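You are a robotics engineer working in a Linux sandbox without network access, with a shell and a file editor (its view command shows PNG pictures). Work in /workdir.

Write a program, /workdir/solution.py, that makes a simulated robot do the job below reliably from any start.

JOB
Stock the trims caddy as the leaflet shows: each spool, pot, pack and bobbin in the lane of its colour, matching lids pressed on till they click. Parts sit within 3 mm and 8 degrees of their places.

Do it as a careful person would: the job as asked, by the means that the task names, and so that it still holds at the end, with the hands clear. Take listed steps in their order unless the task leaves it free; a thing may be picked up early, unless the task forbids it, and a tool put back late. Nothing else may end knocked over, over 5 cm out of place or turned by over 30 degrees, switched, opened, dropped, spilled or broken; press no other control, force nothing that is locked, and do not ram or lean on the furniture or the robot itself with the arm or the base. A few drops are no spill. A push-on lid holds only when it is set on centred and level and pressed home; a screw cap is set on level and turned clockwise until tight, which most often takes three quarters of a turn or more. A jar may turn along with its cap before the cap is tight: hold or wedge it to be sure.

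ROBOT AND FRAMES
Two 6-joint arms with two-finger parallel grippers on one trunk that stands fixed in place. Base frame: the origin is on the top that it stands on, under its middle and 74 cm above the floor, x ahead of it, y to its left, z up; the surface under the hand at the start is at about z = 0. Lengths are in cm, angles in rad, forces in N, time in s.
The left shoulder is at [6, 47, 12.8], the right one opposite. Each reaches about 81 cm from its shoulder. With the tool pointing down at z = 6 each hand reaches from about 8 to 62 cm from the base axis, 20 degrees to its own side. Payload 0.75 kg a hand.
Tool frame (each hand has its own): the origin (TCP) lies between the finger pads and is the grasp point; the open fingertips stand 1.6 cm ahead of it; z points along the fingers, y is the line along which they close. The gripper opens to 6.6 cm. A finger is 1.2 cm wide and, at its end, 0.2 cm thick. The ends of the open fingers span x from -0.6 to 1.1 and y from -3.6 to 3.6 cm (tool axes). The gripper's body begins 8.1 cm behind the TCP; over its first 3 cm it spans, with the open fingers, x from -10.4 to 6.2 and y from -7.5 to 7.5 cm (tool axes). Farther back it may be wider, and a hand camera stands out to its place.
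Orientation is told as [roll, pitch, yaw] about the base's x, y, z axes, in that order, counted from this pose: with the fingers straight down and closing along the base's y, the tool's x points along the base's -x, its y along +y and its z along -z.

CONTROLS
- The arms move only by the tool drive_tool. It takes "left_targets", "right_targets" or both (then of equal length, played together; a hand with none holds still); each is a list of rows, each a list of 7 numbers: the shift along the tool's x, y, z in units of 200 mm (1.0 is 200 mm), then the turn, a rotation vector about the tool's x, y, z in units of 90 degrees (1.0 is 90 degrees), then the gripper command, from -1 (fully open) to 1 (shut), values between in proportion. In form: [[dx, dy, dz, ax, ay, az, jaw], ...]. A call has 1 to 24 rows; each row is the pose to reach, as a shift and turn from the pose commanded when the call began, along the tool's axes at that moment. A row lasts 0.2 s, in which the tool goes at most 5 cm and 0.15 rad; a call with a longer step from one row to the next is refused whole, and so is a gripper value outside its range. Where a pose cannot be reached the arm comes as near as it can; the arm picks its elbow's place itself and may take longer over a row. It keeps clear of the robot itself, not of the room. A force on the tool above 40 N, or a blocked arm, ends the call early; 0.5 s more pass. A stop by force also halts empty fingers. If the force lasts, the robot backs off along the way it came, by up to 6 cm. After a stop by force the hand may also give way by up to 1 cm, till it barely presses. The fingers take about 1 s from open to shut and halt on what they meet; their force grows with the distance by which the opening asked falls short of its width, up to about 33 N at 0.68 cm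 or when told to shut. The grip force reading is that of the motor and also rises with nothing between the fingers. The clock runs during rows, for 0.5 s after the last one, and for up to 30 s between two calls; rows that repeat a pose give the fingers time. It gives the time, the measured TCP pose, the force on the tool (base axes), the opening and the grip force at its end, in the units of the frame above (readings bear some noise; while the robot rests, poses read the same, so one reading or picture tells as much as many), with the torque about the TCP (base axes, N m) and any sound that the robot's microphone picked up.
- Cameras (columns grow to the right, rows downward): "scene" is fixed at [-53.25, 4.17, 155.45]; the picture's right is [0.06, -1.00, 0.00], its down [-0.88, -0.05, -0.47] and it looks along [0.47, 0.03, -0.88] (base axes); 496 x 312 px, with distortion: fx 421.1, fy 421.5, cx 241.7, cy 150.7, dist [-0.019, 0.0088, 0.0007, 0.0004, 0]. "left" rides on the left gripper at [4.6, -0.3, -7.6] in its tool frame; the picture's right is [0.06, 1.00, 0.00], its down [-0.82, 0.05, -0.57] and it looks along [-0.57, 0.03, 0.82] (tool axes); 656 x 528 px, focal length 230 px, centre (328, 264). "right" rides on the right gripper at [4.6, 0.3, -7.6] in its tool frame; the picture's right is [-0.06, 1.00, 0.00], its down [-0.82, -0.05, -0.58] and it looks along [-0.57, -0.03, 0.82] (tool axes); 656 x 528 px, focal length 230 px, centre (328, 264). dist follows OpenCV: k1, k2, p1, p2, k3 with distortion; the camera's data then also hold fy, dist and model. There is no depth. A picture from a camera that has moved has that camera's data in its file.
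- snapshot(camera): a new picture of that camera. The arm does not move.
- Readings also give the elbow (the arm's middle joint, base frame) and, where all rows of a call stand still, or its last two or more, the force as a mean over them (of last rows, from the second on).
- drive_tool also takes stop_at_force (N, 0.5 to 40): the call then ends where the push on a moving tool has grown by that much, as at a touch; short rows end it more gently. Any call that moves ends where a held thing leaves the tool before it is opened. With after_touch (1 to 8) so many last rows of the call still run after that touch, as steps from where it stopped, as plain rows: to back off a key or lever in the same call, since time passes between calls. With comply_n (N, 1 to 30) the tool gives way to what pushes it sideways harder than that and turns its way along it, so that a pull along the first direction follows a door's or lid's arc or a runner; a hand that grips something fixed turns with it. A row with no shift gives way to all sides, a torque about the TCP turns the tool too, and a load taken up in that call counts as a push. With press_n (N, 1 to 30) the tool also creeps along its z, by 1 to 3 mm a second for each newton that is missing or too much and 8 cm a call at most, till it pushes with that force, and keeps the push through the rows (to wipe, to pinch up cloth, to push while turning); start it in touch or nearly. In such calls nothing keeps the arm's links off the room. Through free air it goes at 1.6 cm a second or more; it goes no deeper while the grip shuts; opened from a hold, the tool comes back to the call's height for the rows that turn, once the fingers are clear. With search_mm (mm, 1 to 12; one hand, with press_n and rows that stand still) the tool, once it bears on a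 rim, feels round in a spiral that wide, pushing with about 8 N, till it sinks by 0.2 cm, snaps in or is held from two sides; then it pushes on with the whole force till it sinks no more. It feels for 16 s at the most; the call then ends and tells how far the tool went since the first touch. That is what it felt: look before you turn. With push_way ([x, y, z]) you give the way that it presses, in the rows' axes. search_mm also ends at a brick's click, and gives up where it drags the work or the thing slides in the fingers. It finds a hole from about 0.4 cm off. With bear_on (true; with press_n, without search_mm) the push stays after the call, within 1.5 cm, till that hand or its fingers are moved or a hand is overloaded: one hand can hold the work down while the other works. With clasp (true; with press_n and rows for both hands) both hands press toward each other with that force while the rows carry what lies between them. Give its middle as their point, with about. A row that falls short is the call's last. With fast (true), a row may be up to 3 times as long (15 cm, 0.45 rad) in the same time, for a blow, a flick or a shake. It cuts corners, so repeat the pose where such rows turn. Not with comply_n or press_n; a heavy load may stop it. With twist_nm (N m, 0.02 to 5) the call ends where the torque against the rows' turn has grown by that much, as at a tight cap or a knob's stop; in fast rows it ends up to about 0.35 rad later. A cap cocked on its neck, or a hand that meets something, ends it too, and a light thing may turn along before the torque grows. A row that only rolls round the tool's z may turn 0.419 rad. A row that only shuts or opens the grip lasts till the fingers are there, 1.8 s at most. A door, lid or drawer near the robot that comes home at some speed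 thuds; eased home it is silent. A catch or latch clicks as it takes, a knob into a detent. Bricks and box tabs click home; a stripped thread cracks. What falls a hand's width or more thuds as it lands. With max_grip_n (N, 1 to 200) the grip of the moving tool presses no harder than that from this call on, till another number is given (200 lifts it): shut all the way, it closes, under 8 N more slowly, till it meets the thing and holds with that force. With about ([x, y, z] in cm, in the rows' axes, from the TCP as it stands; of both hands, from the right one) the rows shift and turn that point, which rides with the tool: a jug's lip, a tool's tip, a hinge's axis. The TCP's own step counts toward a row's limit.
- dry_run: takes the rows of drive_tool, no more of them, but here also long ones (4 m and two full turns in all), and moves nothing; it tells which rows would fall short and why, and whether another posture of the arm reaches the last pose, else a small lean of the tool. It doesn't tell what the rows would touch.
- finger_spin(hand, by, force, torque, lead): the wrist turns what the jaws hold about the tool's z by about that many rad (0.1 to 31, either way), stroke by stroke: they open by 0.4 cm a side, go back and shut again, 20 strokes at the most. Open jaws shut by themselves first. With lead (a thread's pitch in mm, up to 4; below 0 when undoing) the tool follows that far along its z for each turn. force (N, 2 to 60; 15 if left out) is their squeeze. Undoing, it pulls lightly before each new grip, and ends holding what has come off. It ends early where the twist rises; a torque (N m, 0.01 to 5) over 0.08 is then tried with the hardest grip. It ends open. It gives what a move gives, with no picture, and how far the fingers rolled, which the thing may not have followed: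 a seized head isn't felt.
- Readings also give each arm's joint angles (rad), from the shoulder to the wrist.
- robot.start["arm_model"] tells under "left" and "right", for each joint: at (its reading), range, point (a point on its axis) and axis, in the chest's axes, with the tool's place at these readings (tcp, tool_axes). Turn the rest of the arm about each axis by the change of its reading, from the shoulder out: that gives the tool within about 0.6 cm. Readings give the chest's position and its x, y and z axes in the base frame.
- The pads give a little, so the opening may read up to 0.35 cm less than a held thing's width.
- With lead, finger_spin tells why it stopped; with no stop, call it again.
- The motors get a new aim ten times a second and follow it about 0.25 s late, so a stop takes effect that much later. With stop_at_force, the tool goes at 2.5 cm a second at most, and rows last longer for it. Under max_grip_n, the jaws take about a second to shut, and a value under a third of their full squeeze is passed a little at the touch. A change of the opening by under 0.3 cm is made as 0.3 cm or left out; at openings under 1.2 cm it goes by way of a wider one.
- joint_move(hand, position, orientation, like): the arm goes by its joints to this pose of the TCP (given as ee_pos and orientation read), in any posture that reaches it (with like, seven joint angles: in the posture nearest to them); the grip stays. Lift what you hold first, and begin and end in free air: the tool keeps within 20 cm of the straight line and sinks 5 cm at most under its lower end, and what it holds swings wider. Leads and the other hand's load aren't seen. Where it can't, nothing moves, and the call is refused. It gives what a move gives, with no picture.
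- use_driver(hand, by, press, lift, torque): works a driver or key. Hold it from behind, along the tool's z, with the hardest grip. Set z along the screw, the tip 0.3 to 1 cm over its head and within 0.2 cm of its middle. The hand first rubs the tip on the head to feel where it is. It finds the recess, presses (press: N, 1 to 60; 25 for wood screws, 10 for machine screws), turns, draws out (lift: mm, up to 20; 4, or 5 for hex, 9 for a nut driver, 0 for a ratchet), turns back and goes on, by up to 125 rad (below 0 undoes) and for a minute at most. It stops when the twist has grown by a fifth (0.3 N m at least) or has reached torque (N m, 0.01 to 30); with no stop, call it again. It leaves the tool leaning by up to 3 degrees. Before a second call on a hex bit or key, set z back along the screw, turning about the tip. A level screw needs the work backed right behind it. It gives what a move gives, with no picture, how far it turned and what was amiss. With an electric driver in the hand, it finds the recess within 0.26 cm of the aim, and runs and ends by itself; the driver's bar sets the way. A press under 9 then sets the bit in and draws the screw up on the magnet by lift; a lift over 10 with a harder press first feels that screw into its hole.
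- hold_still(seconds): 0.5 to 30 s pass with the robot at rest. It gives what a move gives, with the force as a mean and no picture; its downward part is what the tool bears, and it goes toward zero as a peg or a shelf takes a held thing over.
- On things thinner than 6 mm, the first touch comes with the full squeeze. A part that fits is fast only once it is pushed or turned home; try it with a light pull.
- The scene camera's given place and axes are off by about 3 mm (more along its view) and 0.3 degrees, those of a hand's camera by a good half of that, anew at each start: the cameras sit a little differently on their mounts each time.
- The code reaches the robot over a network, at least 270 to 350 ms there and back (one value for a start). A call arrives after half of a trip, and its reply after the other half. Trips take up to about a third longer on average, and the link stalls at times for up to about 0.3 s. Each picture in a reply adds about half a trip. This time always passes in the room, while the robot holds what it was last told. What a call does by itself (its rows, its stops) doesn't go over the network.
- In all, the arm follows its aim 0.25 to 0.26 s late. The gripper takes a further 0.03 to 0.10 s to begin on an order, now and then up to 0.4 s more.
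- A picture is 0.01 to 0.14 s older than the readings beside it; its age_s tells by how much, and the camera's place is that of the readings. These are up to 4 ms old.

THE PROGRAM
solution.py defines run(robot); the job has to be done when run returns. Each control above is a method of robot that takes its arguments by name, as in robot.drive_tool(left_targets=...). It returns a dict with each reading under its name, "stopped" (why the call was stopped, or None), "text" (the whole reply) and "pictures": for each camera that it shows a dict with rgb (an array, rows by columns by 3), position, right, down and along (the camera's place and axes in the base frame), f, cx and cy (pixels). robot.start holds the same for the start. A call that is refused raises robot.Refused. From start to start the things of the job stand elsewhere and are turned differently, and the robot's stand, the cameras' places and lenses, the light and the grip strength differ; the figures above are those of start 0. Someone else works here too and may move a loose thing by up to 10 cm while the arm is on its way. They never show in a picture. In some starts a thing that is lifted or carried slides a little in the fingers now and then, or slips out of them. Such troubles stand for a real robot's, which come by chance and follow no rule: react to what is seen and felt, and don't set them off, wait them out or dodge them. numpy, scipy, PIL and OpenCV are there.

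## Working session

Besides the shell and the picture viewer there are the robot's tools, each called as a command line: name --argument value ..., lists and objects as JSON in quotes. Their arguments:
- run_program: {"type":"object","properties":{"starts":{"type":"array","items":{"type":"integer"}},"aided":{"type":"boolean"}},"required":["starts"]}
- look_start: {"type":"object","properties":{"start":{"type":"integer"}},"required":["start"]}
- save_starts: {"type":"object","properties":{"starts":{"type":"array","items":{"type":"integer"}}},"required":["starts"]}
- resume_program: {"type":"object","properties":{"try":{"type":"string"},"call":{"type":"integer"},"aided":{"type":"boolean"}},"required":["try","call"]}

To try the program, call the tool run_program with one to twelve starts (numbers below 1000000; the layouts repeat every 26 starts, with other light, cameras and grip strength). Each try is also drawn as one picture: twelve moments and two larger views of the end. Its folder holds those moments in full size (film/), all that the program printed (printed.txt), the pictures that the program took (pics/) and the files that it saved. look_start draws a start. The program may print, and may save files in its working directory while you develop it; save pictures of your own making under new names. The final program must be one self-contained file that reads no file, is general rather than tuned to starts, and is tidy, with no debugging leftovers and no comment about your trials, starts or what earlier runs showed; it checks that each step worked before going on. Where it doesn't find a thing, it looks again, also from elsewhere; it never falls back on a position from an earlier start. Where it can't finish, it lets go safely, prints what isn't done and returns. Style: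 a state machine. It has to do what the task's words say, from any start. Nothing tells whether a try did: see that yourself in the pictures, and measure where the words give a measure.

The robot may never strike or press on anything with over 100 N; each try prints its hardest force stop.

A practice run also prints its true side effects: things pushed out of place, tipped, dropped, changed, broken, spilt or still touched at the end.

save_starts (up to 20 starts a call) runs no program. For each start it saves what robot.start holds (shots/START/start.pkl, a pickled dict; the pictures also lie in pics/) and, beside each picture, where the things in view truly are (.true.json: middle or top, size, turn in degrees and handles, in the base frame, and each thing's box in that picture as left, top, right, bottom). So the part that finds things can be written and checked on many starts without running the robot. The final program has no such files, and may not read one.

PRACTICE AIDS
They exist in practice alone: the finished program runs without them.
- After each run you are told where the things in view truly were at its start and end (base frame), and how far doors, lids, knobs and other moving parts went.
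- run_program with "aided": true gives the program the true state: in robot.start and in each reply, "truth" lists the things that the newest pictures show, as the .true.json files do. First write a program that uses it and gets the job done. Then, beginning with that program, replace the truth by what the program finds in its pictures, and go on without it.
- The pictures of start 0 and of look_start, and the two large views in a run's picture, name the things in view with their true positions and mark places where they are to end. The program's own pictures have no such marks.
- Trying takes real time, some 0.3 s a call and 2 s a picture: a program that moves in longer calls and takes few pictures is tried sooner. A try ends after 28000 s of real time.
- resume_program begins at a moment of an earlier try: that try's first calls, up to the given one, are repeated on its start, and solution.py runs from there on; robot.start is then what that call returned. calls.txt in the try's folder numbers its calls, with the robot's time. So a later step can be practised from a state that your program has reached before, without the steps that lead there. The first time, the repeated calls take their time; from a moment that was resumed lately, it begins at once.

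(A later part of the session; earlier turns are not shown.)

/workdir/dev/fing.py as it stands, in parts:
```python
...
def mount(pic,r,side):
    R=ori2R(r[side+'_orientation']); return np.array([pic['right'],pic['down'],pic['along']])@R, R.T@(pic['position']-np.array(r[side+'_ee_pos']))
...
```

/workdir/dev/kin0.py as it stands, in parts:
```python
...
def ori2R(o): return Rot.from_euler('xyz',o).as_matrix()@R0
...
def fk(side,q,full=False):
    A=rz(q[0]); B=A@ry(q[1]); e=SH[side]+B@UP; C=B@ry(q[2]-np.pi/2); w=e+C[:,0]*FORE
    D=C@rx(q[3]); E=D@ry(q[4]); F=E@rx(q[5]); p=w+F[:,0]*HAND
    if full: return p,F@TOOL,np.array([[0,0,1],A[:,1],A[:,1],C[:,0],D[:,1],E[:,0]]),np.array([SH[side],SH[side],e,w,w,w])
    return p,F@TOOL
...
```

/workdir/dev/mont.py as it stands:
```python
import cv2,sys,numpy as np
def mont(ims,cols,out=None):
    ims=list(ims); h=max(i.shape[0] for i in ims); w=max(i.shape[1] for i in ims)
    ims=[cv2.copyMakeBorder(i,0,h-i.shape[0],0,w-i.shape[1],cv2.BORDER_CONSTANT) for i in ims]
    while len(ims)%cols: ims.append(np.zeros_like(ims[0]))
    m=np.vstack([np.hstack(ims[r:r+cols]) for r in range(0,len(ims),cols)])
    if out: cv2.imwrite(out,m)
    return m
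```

View /workdir/v/a.png

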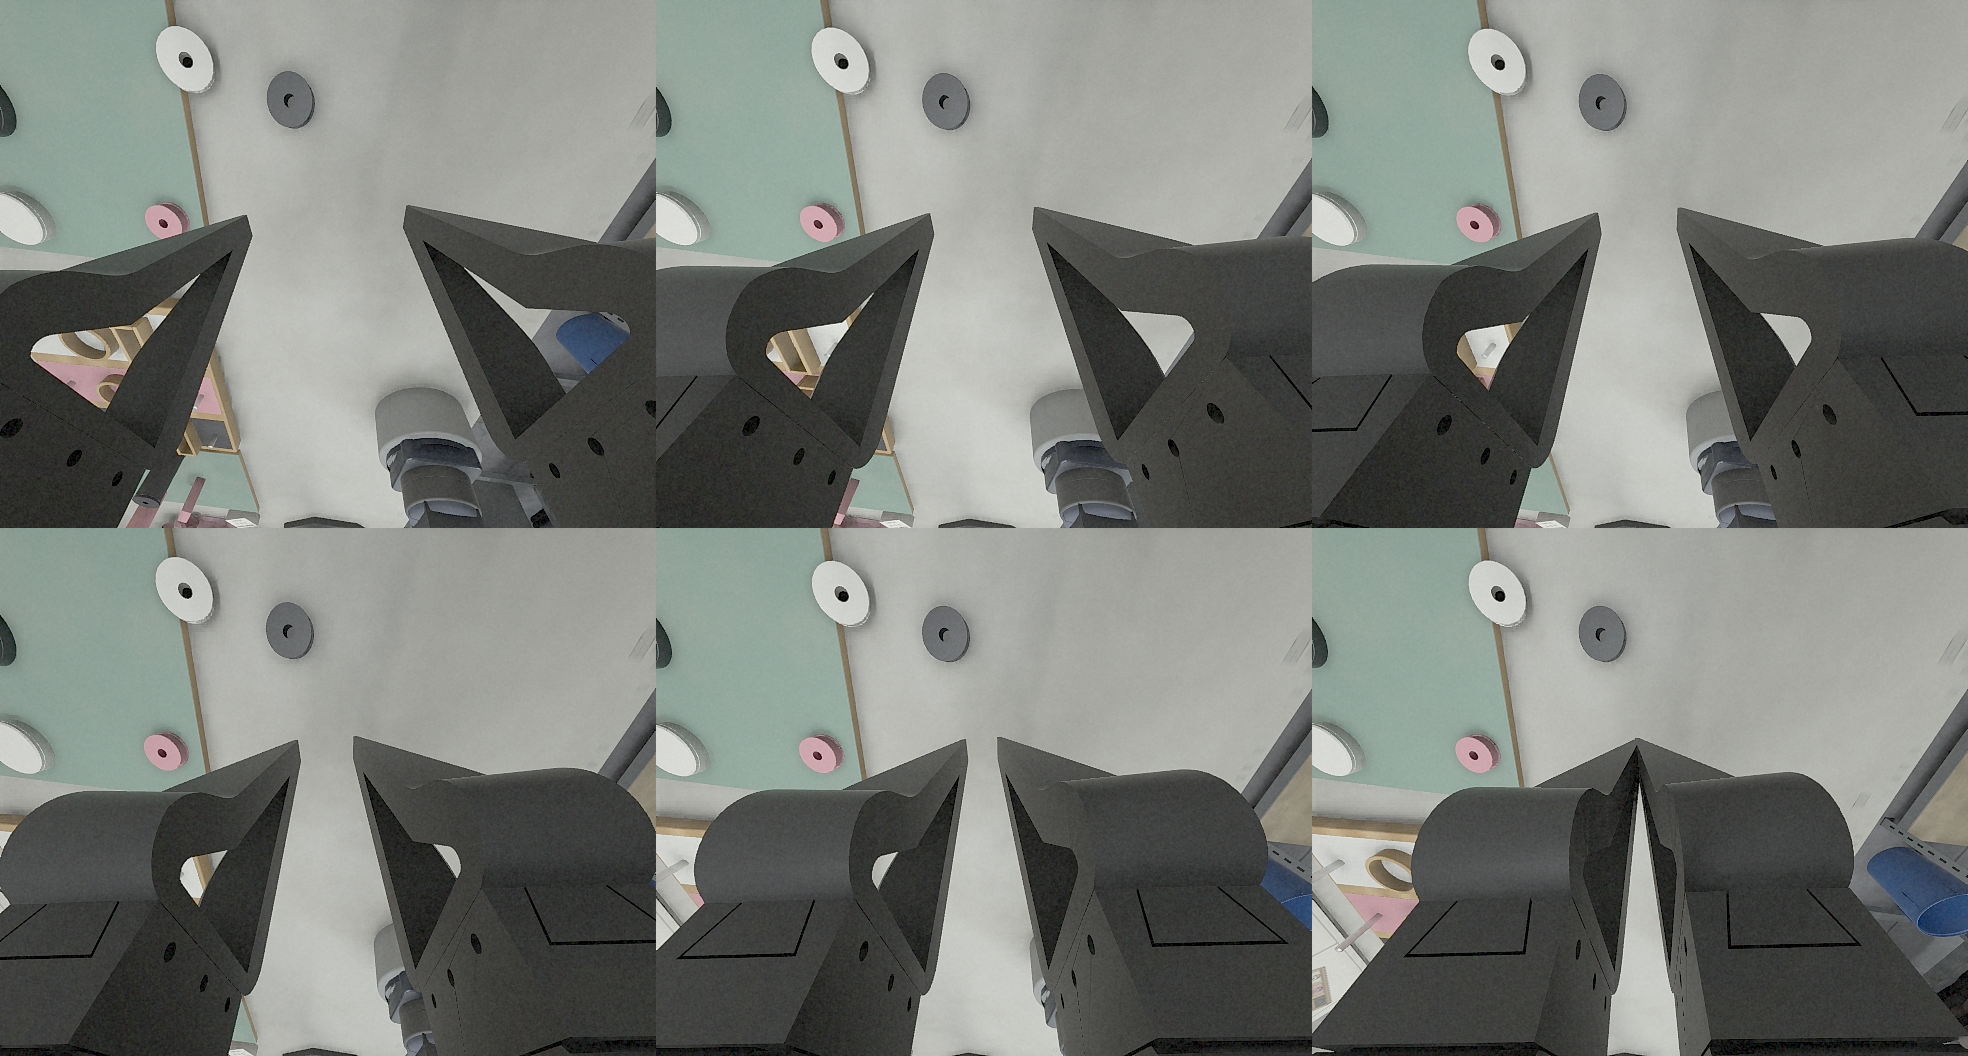

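```bash
cd /workdir && cat runs/010_start0/printed.txt | head; sed -n 1,22p runs/010_start0/calls.txt | cut -c1-260; python - <<'E'
import sys,pickle,cv2,numpy as np
sys.path.insert(0,'dev')
from kin0 import *
from mont import mont
np.set_printoptions(suppress=True,linewidth=170,precision=3)
L=pickle.load(open('runs/010_start0/log.pkl','rb'))
for e in L[6:10]: print(e['r']['right_ee_pos'],e['r']['right_joint angles'],e['r']['right_wrist_force'],e['r']['stopped'],e['r']['right_elbow'])
ims=[]
for s in range(12):
    r=pickle.load(open(f'shots/{s}/start.pkl','rb'))
    for side in('left','right'):
        p=r['pictures'][side]; R=ori2R(r[side+'_orientation'])
        if s<6: print(side,R.T@(p['position']-np.array(r[side+'_ee_pos'])),p['right']@R,p['along']@R,p['f'])
        if side=='right': ims.append(cv2.resize(p['rgb'][190:250,225:435,::-1],None,fx=3,fy=3))
mont(ims,2,'v/a.png')
E
```

```text
right  stopped in row 4 (right hand): the arm was blocked; the commanded pose is now the measured one
1 1.3 s drive_tool
2 2.3 s drive_tool
3 2.6 s snapshot
4 5.6 s drive_tool
5 5.9 s snapshot
6 8.3 s drive_tool
7 8.6 s snapshot
8 11.4 s drive_tool
9 11.7 s snapshot
10 13.7 s drive_tool
11 14.0 s snapshot
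12 15.8 s drive_tool
13 16.1 s snapshot
14 17.9 s drive_tool
15 18.2 s snapshot
16 20.4 s drive_tool
17 20.7 s snapshot
18 22.3 s drive_tool
19 22.6 s snapshot
20 24.3 s drive_tool
21 24.6 s snapshot
22 26.4 s drive_tool
[20.8, -14.83, 21.09] [1.143, -0.017, 0.0, 1.649, -0.005, 1.508, 1.143] [2.1, 4.5, 1.1] None [8.3, -42.09, 42.9]
[16.12, -26.66, 20.88] [0.932, -0.349, 0.0, 2.014, 0.202, 1.623, 0.93] [1.2, 2.9, 0.7] None [3.23, -50.71, 43.0]
[21.77, -33.21, 20.71] [0.654, -0.442, 0.0, 2.075, 0.068, 1.588, 0.642] [-1.8, -2.4, -1.2] stopped in row 4 (right hand): the arm was blocked; the commanded pose is now the measured one [0.09, -51.5, 42.48]
[32.4, -16.01, 19.55] [0.826, 0.216, 0.0, 1.401, 0.08, 1.602, 0.806] [-3.1, -4.0, -1.8] None [14.31, -38.01, 40.8]
left [ 4.536 -0.236 -7.569] [ 0.059  0.998 -0.   ] [-0.574  0.034  0.818] 230.1
right [ 4.623  0.377 -7.53 ] [-0.061  0.998  0.   ] [-0.575 -0.035  0.817] 230.1
left [ 4.537 -0.288 -7.543] [0.059 0.998 0.001] [-0.574  0.034  0.818] 230.1
right [ 4.531  0.342 -7.564] [-0.061  0.998  0.002] [-0.574 -0.037  0.818] 230.1
left [ 4.774 -0.283 -7.537] [ 0.059  0.998 -0.002] [-0.575  0.035  0.817] 230.1
right [ 4.76   0.203 -7.566] [-0.06   0.998 -0.001] [-0.575 -0.033  0.818] 230.1
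left [ 4.706 -0.293 -7.552] [0.06  0.998 0.   ] [-0.574  0.035  0.818] 230.1
right [ 4.686  0.187 -7.56 ] [-0.059  0.998  0.001] [-0.575 -0.035  0.817] 230.1
left [ 4.576 -0.362 -7.544] [ 0.061  0.998 -0.001] [-0.575  0.036  0.817] 230.1
right [ 4.542  0.277 -7.544] [-0.059  0.998 -0.   ] [-0.575 -0.034  0.817] 230.1
left [ 4.537 -0.197 -7.552] [ 0.059  0.998 -0.   ] [-0.575  0.034  0.818] 230.1
right [ 4.629  0.423 -7.56 ] [-0.061  0.998  0.001] [-0.575 -0.036  0.817] 230.1
```

View /workdir/v/a.png

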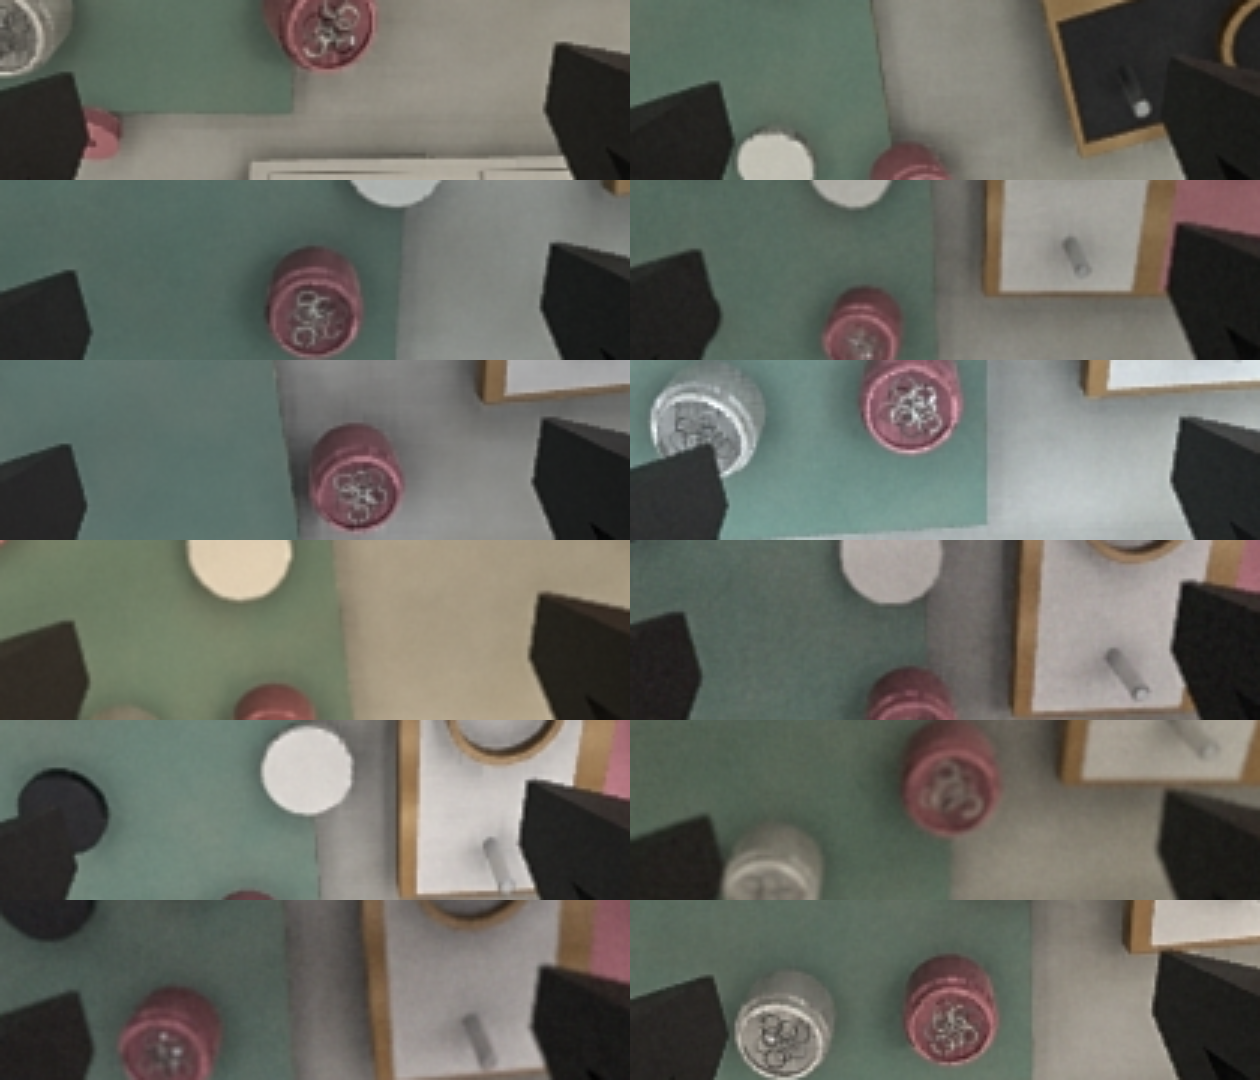

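```bash
mkdir -p /workdir/src && cd /workdir && cat > src/a_geometry.py <<'E'
"""Stock the trims caddy in the leaflet's order: bobbins, pots, lids, packs, spools.

Lengths are in cm and angles in rad. A pose is a 4 x 4 matrix; most helpers also take stacks of them.
"""
from dataclasses import dataclass

import cv2
import numpy as np
from scipy.ndimage import gaussian_filter1d
from scipy.optimize import least_squares
from scipy.spatial.transform import Rotation

cv2.setNumThreads(1)


# ---------------------------------------------------------------- geometry

UP = np.array([0.0, 0.0, 1.0])
DOWNWARD = np.diag([-1.0, 1.0, -1.0])


def unit(v):
    return v / (np.linalg.norm(v, axis=-1, keepdims=True) + 1e-12)


def turn(axis, angle):
    """Rotation matrices about the x (0), y (1) or z (2) axis."""
    i, j = (axis + 1) % 3, (axis + 2) % 3
    R = np.zeros(np.shape(angle) + (3, 3))
    R[..., axis, axis] = 1
    R[..., i, i] = R[..., j, j] = np.cos(angle)
    R[..., j, i] = np.sin(angle)
    R[..., i, j] = -np.sin(angle)
    return R


def rotation(vector):
    vector = np.array(vector, float)
    return Rotation.from_rotvec(vector.reshape(-1, 3)).as_matrix().reshape(vector.shape + (3,))


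def frame(R=np.eye(3), p=(0, 0, 0)):
    T = np.zeros(np.broadcast_shapes(np.shape(R)[:-2], np.shape(p)[:-1]) + (4, 4))
    T[..., :3, :3], T[..., :3, 3], T[..., 3, 3] = R, p, 1
    return T


def shift(x=0.0, y=0.0, z=0.0):
    return frame(p=(x, y, z))


def invert(T):
    Rt = np.swapaxes(T[..., :3, :3], -1, -2)
    return frame(Rt, -(Rt @ T[..., :3, 3:])[..., 0])


def carry(T, points):
    return points @ np.swapaxes(T[..., :3, :3], -1, -2) + T[..., None, :3, 3]


def nudge(step):
    """The pose made of a shift and a rotation vector."""
    step = np.asarray(step, float)
    return frame(rotation(step[..., 3:]), step[..., :3])


def step_between(A, B):
    """The shift and rotation vector that lead from A to B, in the axes of A."""
    D = invert(A) @ B
    spin = Rotation.from_matrix(D[..., :3, :3].reshape(-1, 3, 3)).as_rotvec()
    return np.concatenate([D[..., :3, 3], spin.reshape(D.shape[:-2] + (3,))], -1)


def heading(T):
    return np.arctan2(T[..., 1, 0], T[..., 0, 0])


def slant(T):
    """The angle between a pose's z axis and the vertical."""
    return np.arccos(np.clip(T[..., 2, 2], -1, 1))


def aim(yaw, lean=0.0, roll=0.0):
    """A tool orientation whose fingers lean from straight down toward the given heading."""
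    return turn(2, yaw) @ turn(1, -np.asarray(lean)) @ DOWNWARD @ turn(2, roll)


def grid(*axes):
    return np.stack(np.meshgrid(*axes, indexing="ij"), -1).reshape(-1, len(axes))


def span(low, high, step):
    return np.linspace(low, high, int(np.ceil(abs(high - low) / step - 1e-9)) + 1)


# ---------------------------------------------------------------- arm kinematics

SHOULDERS = {"left": np.array([6, 47, 12.8]), "right": np.array([6, -47, 12.8])}
UPPER_ARM = np.array([5.955, 0, 30.0])
FOREARM, HAND = 30.0, 19.97
WRIST_TO_TOOL = np.array([[0, 0, 1.0], [0, 1, 0], [-1, 0, 0]])


def arm_chain(shoulder, q):
    """Elbow, wrist and tool pose for the six joint angles."""
    upper = turn(2, q[..., 0]) @ turn(1, q[..., 1])
    elbow = shoulder + upper @ UPPER_ARM
    fore = upper @ turn(1, q[..., 2] - np.pi / 2)
    wrist = elbow + FOREARM * fore[..., 0]
    hand = fore @ turn(0, q[..., 3]) @ turn(1, q[..., 4]) @ turn(0, q[..., 5])
    return elbow, wrist, frame(hand @ WRIST_TO_TOOL, wrist + HAND * hand[..., 0])


def arm_joints(shoulder, T):
    """Joint angles for a tool pose; NaN where it is out of reach."""
    wrist = T[..., :3, 3] - HAND * T[..., :3, 2] - shoulder
    radius, height = np.hypot(wrist[..., 0], wrist[..., 1]), wrist[..., 2]
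    far, upper = np.hypot(radius, height), np.linalg.norm(UPPER_ARM)
    cosine = (upper ** 2 + far ** 2 - FOREARM ** 2) / (2 * upper * far)
    rise = np.arctan2(radius, height) - np.arccos(np.where(abs(cosine) <= 1, cosine, np.nan))
    waist = np.arctan2(wrist[..., 1], wrist[..., 0])
    lift = rise - np.arctan2(UPPER_ARM[0], UPPER_ARM[2])
    dip = np.arctan2(radius - upper * np.sin(rise), height - upper * np.cos(rise))
    fore = turn(2, waist) @ turn(1, dip - np.pi / 2)
    M = np.swapaxes(fore, -1, -2) @ T[..., :3, :3] @ WRIST_TO_TOOL.T
    return np.stack([waist, lift, dip - lift, np.arctan2(M[..., 1, 0], -M[..., 2, 0]),
                     np.arccos(np.clip(M[..., 0, 0], -1, 1)), np.arctan2(M[..., 0, 1], M[..., 0, 2])], -1)


class Calibration:
    """How an arm's true tool pose differs from its readings: joint, base and tool offsets."""

    SPREAD = np.r_[0.012, 0.015, 0.02, 0.035, 0.04, 0.04, [0.5] * 3, [0.004] * 3, [0.25] * 3, [0.005] * 3]

    def __init__(self, side, offsets=np.zeros(18)):
        self.offsets = offsets
        self.base = shift(*SHOULDERS[side]) @ nudge(offsets[6:12])
        self.tip = nudge(offsets[12:])

    def pose(self, q):
        return self.base @ arm_chain(np.zeros(3), q + self.offsets[:6])[2] @ self.tip

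    def joints(self, T):
        return arm_joints(np.zeros(3), invert(self.base) @ T @ invert(self.tip)) - self.offsets[:6]
E
cat > dev/lib.py <<'E'
import glob,sys,pickle,time,os
sys.path.insert(0,'/workdir/dev')
for _f in sorted(glob.glob('/workdir/src/*.py')): exec(compile(open(_f).read(),_f,'exec'))
from mont import mont
np.set_printoptions(suppress=True,linewidth=170,precision=2)
E
python - <<'E'
exec(open('/workdir/dev/lib.py').read())
import kin0
q=np.array([.3,.2,1.2,.3,1.4,-.5]); T=arm_chain(SHOULDERS['left'],q)[2]; print(T[:3,3],kin0.fk('left',q)[0],arm_joints(SHOULDERS['left'],T))
c=Calibration('left',np.random.randn(18)*Calibration.SPREAD); print(c.joints(c.pose(np.array([q,q]))))
E
python - <<'E'
import sys,pickle,cv2,numpy as np
sys.path.insert(0,'/workdir/dev')
from mont import mont
import os
os.chdir('/workdir')
ims=[cv2.imread(f'runs/006_start0/pics/{n}.png')[:264,128:528] for n in('025_right','027_right','029_right','032_right','036_right','038_left','040_left','043_left','045_left')]
mont([cv2.resize(i,None,fx=1.6,fy=1.6,interpolation=cv2.INTER_CUBIC) for i in ims],3,'v/a.png')
E
```

```text
[50.04 66.71 28.17] [50.04 66.71 28.17] [ 0.3  0.2  1.2  0.3  1.4 -0.5]
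[[ 0.3  0.2  1.2  0.3  1.4 -0.5]
 [ 0.3  0.2  1.2  0.3  1.4 -0.5]]
```

View /workdir/v/a.png

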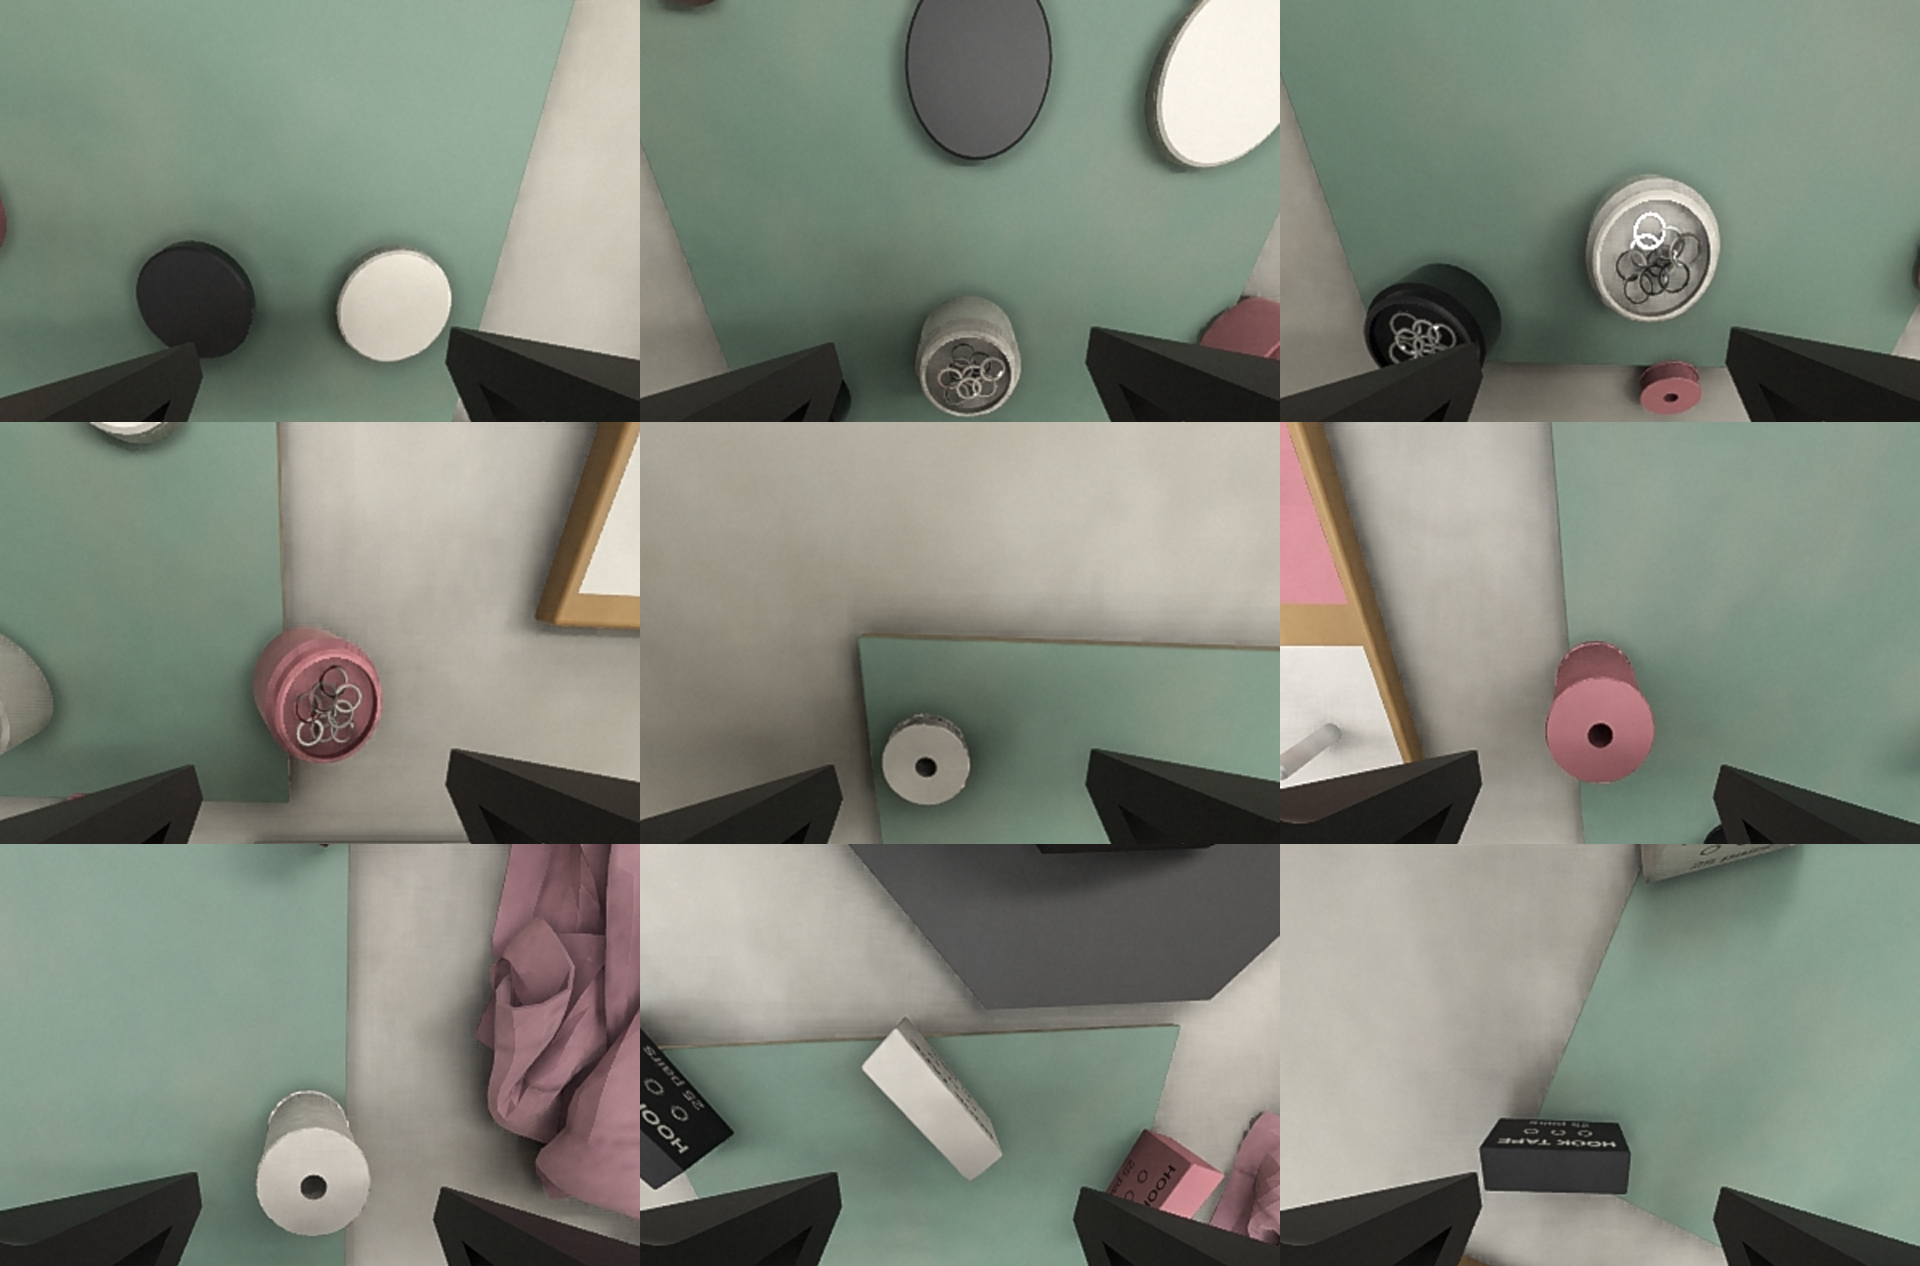

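```bash
cd /workdir && cat > src/b_view.py <<'E'


# ---------------------------------------------------------------- pictures and edge fitting

GREY, BLACK, PINK, GREEN, WOOD, HIDDEN = range(6)
TABLE_LEVEL = 140.0
FINGER_TIP = 1.5
# Corners of a finger's outline as the hand camera sees it: x, distance outside the pad, z.
FINGER_OUTLINE = np.array([[1.06, 0, FINGER_TIP], [0.05, 0, FINGER_TIP], [-1.95, 0.6, -4.0], [2.16, 0.58, -3.98]])
FINGER_HULLS = (
    np.vstack([FINGER_OUTLINE, [[1.06, 0.15, FINGER_TIP], [2.16, 1.5, -3.98], [-2.3, 0.45, -5.5], [0.0, 0.2, -8.1]]]),
    np.array([[2.2, 0.9, -3.9], [3.35, 0.9, -4.9], [3.35, 2.2, -4.9], [2.2, 2.4, -3.9], [3.4, 2.5, -5.8],
              [3.0, 2.5, -6.8], [1.0, 0.5, -7.8], [-1.95, 0.6, -4.0]]))


def on_finger(points, gap, sign):
    return (points + (0, gap / 2, 0)) * (1, sign, 1)


def table_colour(pictures):
    """The mean colour of the bright, nearly neutral surfaces, which are mostly the table."""
    pixels = np.vstack([cv2.blur(rgb[:200], (5, 5))[::6, ::6].reshape(-1, 3) for rgb in pictures]) + 1.0
    level = pixels.mean(1)
    chroma = -np.diff(np.log(pixels), axis=1)
    bright = level > np.percentile(level, 55)
    cast = np.median(chroma[bright], 0)
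    for radius in (0.15, 0.1, 0.06, 0.06):
        distance = np.linalg.norm(chroma - cast, axis=1)
        near = distance <= max(radius, np.percentile(distance[bright], 10))
        cast = np.median(chroma[near & bright], 0)
    return np.median(pixels[near & (level > 0.5 * np.median(level[bright]))], 0)


def classify(rgb):
    soft = cv2.GaussianBlur(rgb.astype(np.float32), (0, 0), 1.0)
    logs = np.log(soft + 10)
    red, yellow = logs[..., 0] - logs[..., 1], logs[..., 1] - logs[..., 2]
    level = soft.mean(2) / TABLE_LEVEL
    kinds = np.where(level < 0.52, BLACK, GREY).astype(np.uint8)
    kinds[(red < -0.085) & (level > 0.3)] = GREEN
    kinds[(red > 0.19) & (level > 0.17)] = PINK
    kinds[(yellow > 0.17) & (red > 0.08) & (yellow > 0.55 * red) & (level > 0.17)] = WOOD
    return kinds


class View:
    """A white-balanced picture from a hand camera, with the joint angles at which it was taken."""

    def __init__(self, arm, picture):
        self.arm, self.q, self.gap = arm, arm.q.copy(), arm.gap
        self.focal, self.centre = picture["f"], np.array([picture["cx"], picture["cy"]]) - 0.5
        self.rgb = np.clip(picture["rgb"] * (TABLE_LEVEL / arm.table_colour) + 0.5, 0, 255).astype(np.uint8)
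        self.kinds = classify(self.rgb)
        self.size = np.array(self.kinds.shape[::-1])
        self.clear = np.zeros(self.kinds.shape, np.uint8)
        self.clear[3:-35, 3:-3] = 1
        self.locate()

    def locate(self):
        self.tool = self.arm.calibration.pose(self.q)
        self.pose = self.tool @ self.arm.mount
        self.eye = self.pose[:3, 3]

    def project(self, points):
        local = (points - self.eye) @ self.pose[:3, :3]
        depth = local[..., 2]
        return local[..., :2] / np.maximum(depth, 0.3)[..., None] * self.focal + self.centre, depth

    def rays(self, pixels):
        local = np.concatenate([(pixels - self.centre) / self.focal, np.ones(pixels.shape[:-1] + (1,))], -1)
        return local @ self.pose[:3, :3].T

    def read(self, image, pixels, outside=0):
        at = np.rint(pixels).astype(int)
        inside = ((at >= 0) & (at < self.size)).all(-1)
        at = np.where(inside[..., None], at, 0)
        return np.where(inside, image[at[..., 1], at[..., 0]], outside)

    def blank(self, mask, points, margin=2):
        """Clear a mask where the convex body with these corner points shows."""
        pixels, depth = self.project(points)
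        if (depth > 0.3).sum() > 2:
            hull = cv2.convexHull(np.rint(np.clip(pixels[depth > 0.3], -8000, 8000)).astype(np.int32))
            cv2.fillConvexPoly(mask, hull, 0)
            cv2.polylines(mask, [hull], True, 0, 2 * margin + 1)

    def mask(self, bodies=(), margin=3):
        """Where neither the fingers nor the given bodies hide the scene."""
        mask = self.clear.copy()
        for sign in (-1, 1):
            for hull in FINGER_HULLS:
                self.blank(mask, carry(self.tool, on_finger(hull, self.gap, sign)), margin)
        for points in bodies:
            self.blank(mask, points)
        return mask


@dataclass
class Fit:
    pose: np.ndarray
    information: np.ndarray
    support: float
    count: int


def edge_offsets(view, pixels, normals, reach, channel):
    """How far along each normal the likeliest edge lies, and how clear it is (0 to 1)."""
    steps = np.arange(-np.ceil(reach) - 2, np.ceil(reach) + 2.01, 0.5)
    spots = pixels[:, None] + steps[:, None] * normals[:, None]
    across = (normals[:, ::-1] * (1, -1))[:, None]
    profile = sum(cv2.remap(view.rgb, (spots + k * across).astype(np.float32), None, cv2.INTER_CUBIC,
                            borderMode=cv2.BORDER_REPLICATE).astype(np.float32) for k in (-1, 0, 1)) / 3
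    slope = 2 * gaussian_filter1d(profile, 1.2, axis=1, order=1)
    strength = np.sqrt((slope ** 2).mean(2)) if channel is None else np.maximum(-slope @ np.float32(channel), 0)
    knee = 2.0 + 0.03 * profile.mean(2)
    clarity = (strength ** 2 / (strength ** 2 + knee ** 2))[:, 1:-1]
    before, here, after = strength[:, :-2], strength[:, 1:-1], strength[:, 2:]
    peak = (here > before) & (here >= after) & (abs(steps[1:-1]) <= reach)
    offsets = steps[1:-1] + 0.25 * (after - before) / np.maximum(2 * here - before - after, 1e-6)
    merit = np.where(peak, clarity * here ** 0.3 * np.exp(-(steps[1:-1] / reach) ** 2), 0)
    best = np.arange(len(pixels)), merit.argmax(1)
    return np.where(peak[best], offsets[best], 0), np.where(peak[best], clarity[best], 0)


def fit_outline(outline, views, masks, pose, spread, reaches, channel=None, slack=0.0, anchor=None):
    """Move a model until its edges lie on those in the views.

    outline(eye) gives edge points and tangents in the model's frame; seen from the eye, the model lies to
    the left of each tangent. spread is the uncertainty of the anchor pose, slack that of each view's place.
    """
    anchor = pose if anchor is None else anchor
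    prior = np.diag(np.asarray(spread, float) ** -2) if np.ndim(spread) == 1 else np.linalg.inv(spread)
    drifts = np.zeros((len(views), 2))
    size = 6 + drifts.size
    for reach in reaches:
        rows, offsets, clarities = [np.zeros((0, size))], [[]], [[]]
        for index, (view, mask) in enumerate(zip(views, masks)):
            points, tangents = outline(carry(invert(pose), view.eye[None])[0])
            to_camera = invert(view.pose) @ pose
            pixels, depth = view.project(carry(pose, points))
            scale = view.focal / np.maximum(depth, 0.3)
            pixels += drifts[index] * scale[:, None]
            seen = (depth > 1.5) & (view.read(mask, pixels) > 0)
            if not seen.any():
                continue
            points, pixels, scale = points[seen], pixels[seen], scale[seen, None]
            slopes = (pixels - view.centre) / view.focal
            along = tangents[seen] @ to_camera[:3, :3].T
            normals = unit(along[:, :2] - slopes * along[:, 2:])[:, ::-1] * (-1, 1)
            offset, clarity = edge_offsets(view, pixels, normals, reach, channel)
            clarity *= view.read(mask, pixels + offset[:, None] * normals)
            pull = np.c_[normals, -(normals * slopes).sum(1)] * scale @ to_camera[:3, :3]
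            row = np.zeros((len(points), size))
            row[:, :3], row[:, 3:6] = pull, np.cross(points, pull)
            row[:, 6 + 2 * index:8 + 2 * index] = normals * scale
            rows.append(row), offsets.append(offset), clarities.append(clarity)
        rows, offsets, clarities = np.vstack(rows), np.concatenate(offsets), np.concatenate(clarities)
        stiffness = np.eye(size) / max(slack, 1e-4) ** 2
        stiffness[:6, :6] = prior
        back = stiffness @ np.r_[step_between(pose, anchor), -drifts.ravel()]
        step = np.zeros(size)
        for width in (0.6 * reach, 0.35 * reach, 0.25 * reach):
            weights = clarities / (1 + ((offsets - rows @ step) / max(width, 0.45)) ** 2) ** 2
            normal = rows.T @ (rows * weights[:, None]) / max(1.0, 0.3 * reach) ** 2
            step = np.linalg.solve(normal + stiffness, rows.T @ (weights * offsets) / max(1.0, 0.3 * reach) ** 2 + back)
        pose = pose @ nudge(step[:6])
        drifts += step[6:].reshape(-1, 2)
    hits = clarities * np.exp(-((offsets - rows @ step) / 1.0) ** 2)
    return Fit(pose, normal[:6, :6], hits.sum() / max(len(hits), 1), len(hits))


def segment(start, end, step, trim=0.0):
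    """Edge points and tangents along a straight line."""
    start, end = np.asarray(start, float), np.asarray(end, float)
    length = np.linalg.norm(end - start)
    tangent = (end - start) / length
    places = span(trim, length - trim, step)[:, None]
    return np.c_[start + places * tangent, np.tile(tangent, (len(places), 1))]


def rectangle(x, y, z, half_x, half_y, step):
    corners = np.array([[1, -1, 0], [1, 1, 0], [-1, 1, 0], [-1, -1, 0]]) * (half_x, half_y, 0) + (x, y, z)
    return np.vstack([segment(corners[k - 1], corners[k], step, 0.25) for k in range(4)])


def circle(x, y, z, radius, count):
    angles = (np.arange(count) + 0.5) * 2 * np.pi / count
    cos, sin, one = np.cos(angles), np.sin(angles), np.ones(count)
    return np.c_[x + radius * cos, y + radius * sin, z * one, -sin, cos, 0 * one]


def reverse(edges):
    return edges * (1, 1, 1, -1, -1, -1)


def box_corners(low, high):
    return grid(*zip(low, high)).astype(float)


def fit_mount(view):
    """The camera's true place on the hand, from where the finger ends show."""
    front, back, heel, _ = FINGER_OUTLINE
    shoulder = FINGER_HULLS[0][5]
    edges = []
    for sign in (-1, 1):
        corners = on_finger(np.array([front + 0.45 * (shoulder - front), front + (0, 0.1, 0), front, back,
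                                      back + 0.7 * (heel - back)]), view.gap, sign)
        lines = np.vstack([segment(corners[k], corners[k + 1], 0.12, 0.12) for k in (0, 2, 3)])
        edges.append(lines if sign < 0 else reverse(lines))
    edges = np.vstack(edges)
    fit = fit_outline(lambda eye: (edges[:, :3], edges[:, 3:]), [view], [view.clear], view.tool,
                      [0.2, 0.2, 0.1, 0.002, 0.002, 0.002], (10, 6, 3, 2, 2), (0.33, 0.33, 0.33))
    return invert(fit.pose) @ view.pose, fit.support
E
cat >> dev/lib.py <<'E'
def ori2R(o): return Rotation.from_euler('xyz',o).as_matrix()@DOWNWARD
class FakeArm:
    def __init__(s,side): s.side=side; s.calibration=Calibration(side); s.mount=None
    def take(s,r,pic):
        T=frame(ori2R(r[s.side+'_orientation']),r[s.side+'_ee_pos']); s.q=arm_joints(SHOULDERS[s.side],T); s.gap=r[s.side+'_finger_gap']
        if s.mount is None:
            U,_,V=np.linalg.svd(np.array([pic['right'],pic['down'],pic['along']]).T); s.mount=invert(T)@frame(U@V,pic['position'])
def load_views(run):
    L=[e for e in pickle.load(open(f'/workdir/runs/{run}/log.pkl','rb')) if 'pic' in e]; arms={s:FakeArm(s) for s in SHOULDERS}; V=[]
    for s in arms:
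        P=[e['pic']['rgb'] for e in L if e['side']==s][:2]
        if P: arms[s].table_colour=table_colour(P)
    for e in L:
        a=arms[e['side']]; a.take(e['r'],e['pic']); v=View(a,e['pic']); v.tag=e['tag']; v.truth=e.get('truth'); V.append(v)
    return arms,V
PAL=np.array([[160,160,160],[0,0,0],[200,100,255],[80,200,80],[0,140,200],[255,0,0]],np.uint8)
def bgr(v,k=1,gamma=1):
    im=np.ascontiguousarray(v.rgb[...,::-1])
    if gamma!=1: im=(255*(im/255.)**gamma).astype(np.uint8)
    return cv2.resize(im,None,fx=k,fy=k,interpolation=cv2.INTER_CUBIC) if k!=1 else im
def dots(im,v,X,k=1,col=(0,255,0),r=0):
    u,d=v.project(X)
    for a in u[d>1]:
        if abs(a).max()<3000: cv2.circle(im,tuple(np.rint((a+.5)*k-.5).astype(int).tolist()),r,col,-1)
    return im
E
python - <<'E'
exec(open('/workdir/dev/lib.py').read())
arms,V=load_views('009_start20')
out=[]
for v in V[:7]:
    m,s=fit_mount(v); print(v.gap,m[:3,3],s,np.degrees(step_between(v.arm.mount,m)[3:]))
v=V[0]; v.arm.mount=fit_mount(v)[0]
for i in (0,2,3,4,5,6):
    v=V[i]; v.locate(); im=bgr(v,1,.6); m=v.mask(); im[m==0,2]=np.minimum(255,im[m==0,2].astype(int)+70); out.append(im)
mont(out,3,'/workdir/v/a.png')
E
```

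```text
6.6 [ 4.71  0.3  -7.63] 0.709390125884968 [-0.03 -0.    0.  ]
5.3 [ 4.71  0.3  -7.64] 0.7000965085818953 [-0.03 -0.    0.  ]
4.3 [ 4.72  0.3  -7.62] 0.6919297001648511 [-0.03  0.   -0.  ]
3.3 [ 4.73  0.3  -7.63] 0.6664352886470446 [-0.02  0.   -0.  ]
2.3 [ 4.75  0.3  -7.63] 0.6533951941148141 [-0.01  0.   -0.  ]
1.3 [ 4.72  0.3  -7.62] 0.6013426367633894 [-0.    0.01  0.01]
0.0 [ 4.65  0.33 -7.51] 0.45034769138291725 [-0. -0. -0.]
```

View /workdir/v/a.png

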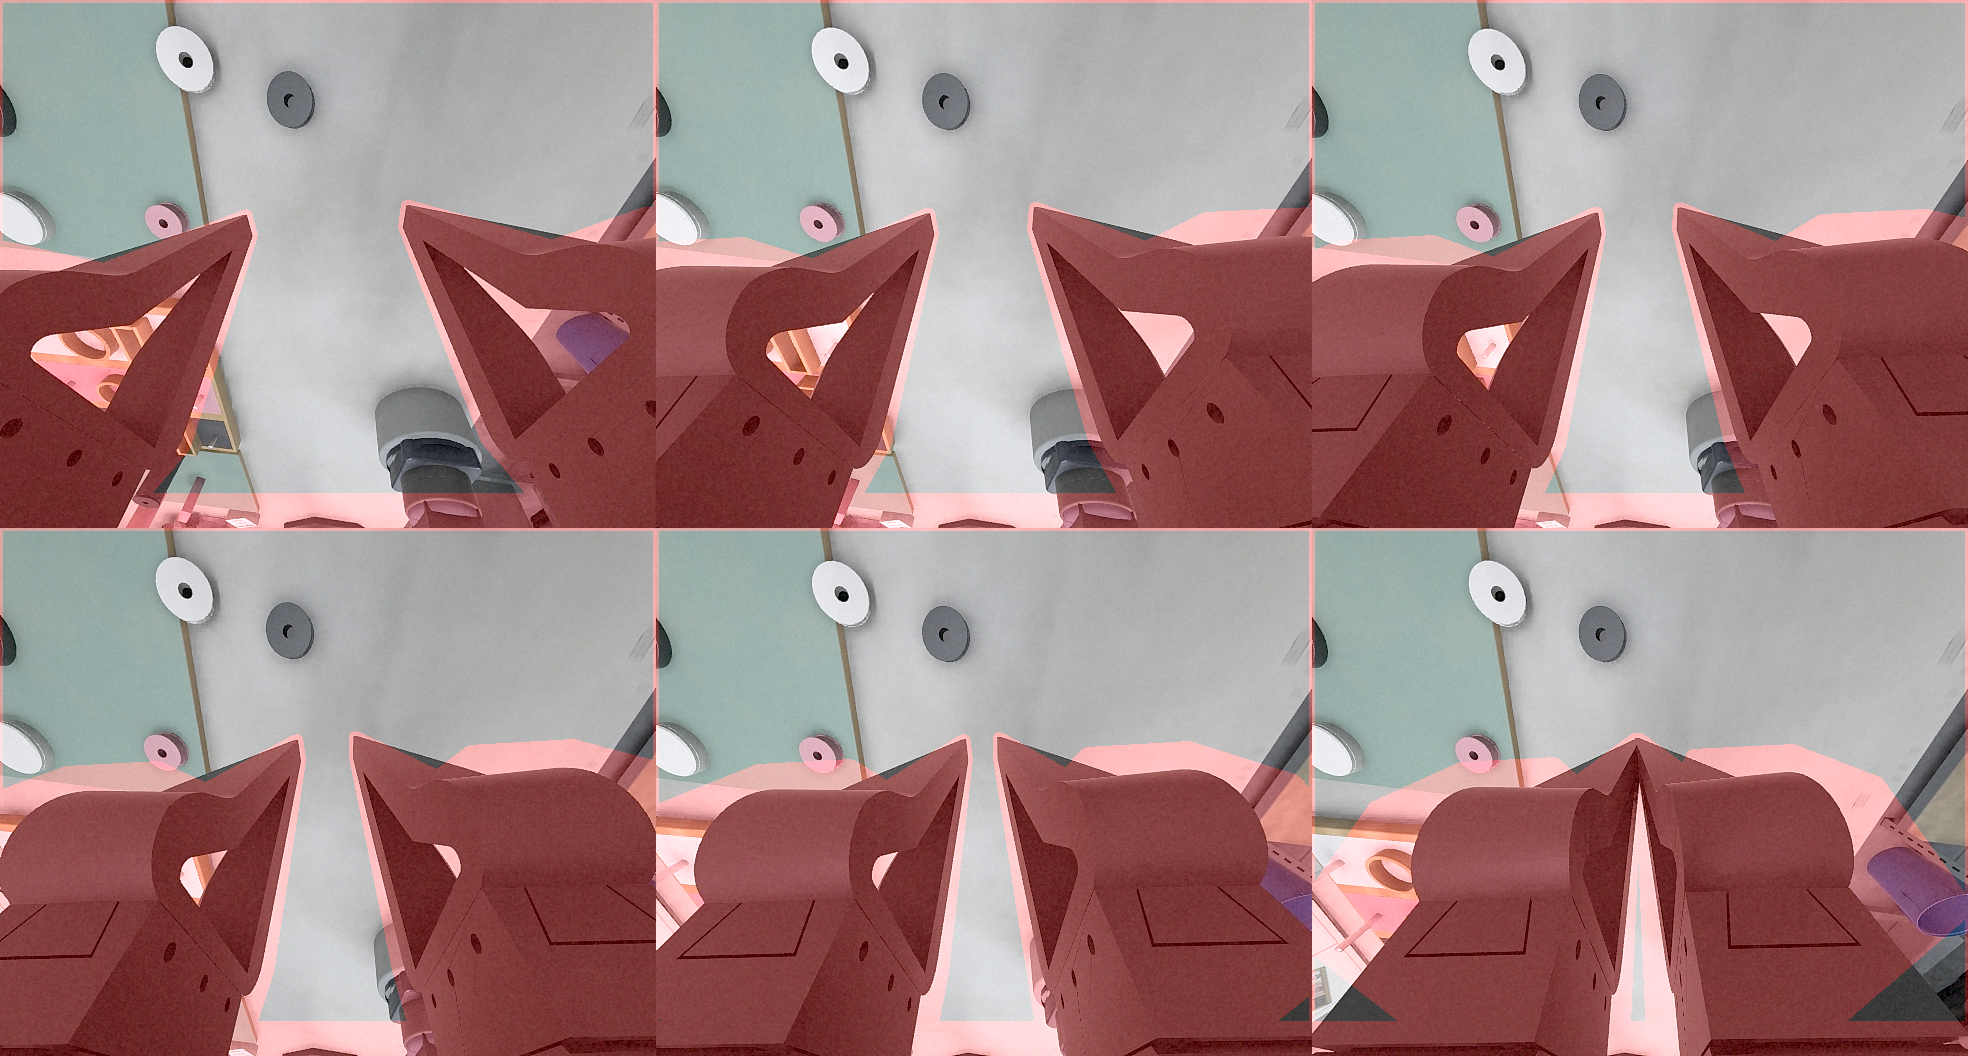

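```bash
cd /workdir && python - <<'E'
exec(open('/workdir/dev/lib.py').read())
arms,V=load_views('009_start20')
a=V[0].arm; a.mount[:3,3]=[4.70,0.29,-7.55]
for v in V: v.locate()
def pr(v,P,sg): return v.project(carry(v.tool,on_finger(np.array(P,float),v.gap,sg)))[0]
def fitline(P0,P1,t0,t1,flip,reach,vs):
    x=np.r_[P0[:2],P1[:2]]
    for R in reach:
        obs=[]
        for v in vs:
            for sg in(-1,1):
                u=pr(v,[[x[0],x[1],P0[2]],[x[2],x[3],P1[2]]],sg); t=unit(u[1]-u[0]); n=t[::-1]*(-1,1)*sg*flip
                pts=u[0]+np.linspace(t0,t1,20)[:,None]*(u[1]-u[0])
                o,c=edge_offsets(v,pts,np.tile(n,(20,1)),R,(-.33,-.33,-.33)); obs.append((v,sg,pts+o[:,None]*n,c))
        def res(x):
            o=[]
            for v,sg,pts,c in obs:
                u=pr(v,[[x[0],x[1],P0[2]],[x[2],x[3],P1[2]]],sg); t=unit(u[1]-u[0]); o.append(((pts-u[0])@(t[::-1]*(-1,1)))*(c>.5))
            return np.concatenate(o)
        r=least_squares(res,x,loss='cauchy',f_scale=R/3); x=r.x
    print(x.round(3),np.median(abs(r.fun)),np.mean([c.mean() for *_,c in obs]))
fitline([1.06,.1,1.5],[2.16,1.9,-3.],.05,.45,1,(8,4,2),V[:6])
fitline([0.05,0,1.5],[-1.95,.6,-4.],.05,.8,-1,(8,4,2),V[:6])
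fitline([1.06,0,1.5],[0.05,0,1.49],.2,.8,-1,(4,2),V[:1])
# knuckle top line
for v in V[2:7]:
    d=v.rgb.mean(2)<70
    print(v.gap,[(c,int(np.argmax(d[235:,c])+235)) for c in(60,100,140,180,200)],[(c,int(np.argmax(d[225:,c])+225)) for c in(470,500,540,570)])
    for P in([[2.6,.9,-4.2],[2.6,2.1,-4.2]],[[2.3,.9,-3.9],[2.3,2.3,-3.9]]): print(pr(v,P,-1).round().ravel(),pr(v,P,1).round().ravel())
E
```

```text
[0.95 0.23 2.03 1.81] 0.16000692600211927 0.72349113
[ 0.09  0.07 -1.86  0.58] 0.3031573365019251 0.81253505
[-242.66   -9.27 -243.5    -9.31] 0.0 0.36058956
4.3 [(60, 266), (100, 267), (140, 257), (180, 244), (200, 237)] [(470, 229), (500, 236), (540, 245), (570, 242)]
[145. 261.  79. 264.] [499. 243. 572. 239.]
[163. 265.  93. 268.] [483. 249. 560. 245.]
3.3 [(60, 265), (100, 265), (140, 264), (180, 249), (200, 242)] [(470, 234), (500, 242), (540, 244), (570, 240)]
[172. 259. 106. 263.] [468. 244. 542. 241.]
[188. 263. 118. 267.] [455. 250. 533. 246.]
2.3 [(60, 268), (100, 263), (140, 264), (180, 256), (200, 248)] [(470, 242), (500, 246), (540, 242), (570, 240)]
[200. 258. 134. 261.] [438. 246. 511. 242.]
[213. 262. 143. 266.] [428. 251. 505. 248.]
1.3 [(60, 290), (100, 264), (140, 262), (180, 235), (200, 255)] [(470, 247), (500, 244), (540, 242), (570, 254)]
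[229. 256. 161. 260.] [408. 247. 480. 244.]
[239. 261. 168. 264.] [401. 253. 477. 249.]
0.0 [(60, 290), (100, 296), (140, 266), (180, 237), (200, 260)] [(470, 245), (500, 251), (540, 316), (570, 287)]
[266. 254. 198. 258.] [370. 249. 441. 246.]
[272. 259. 200. 263.] [367. 254. 442. 251.]
```

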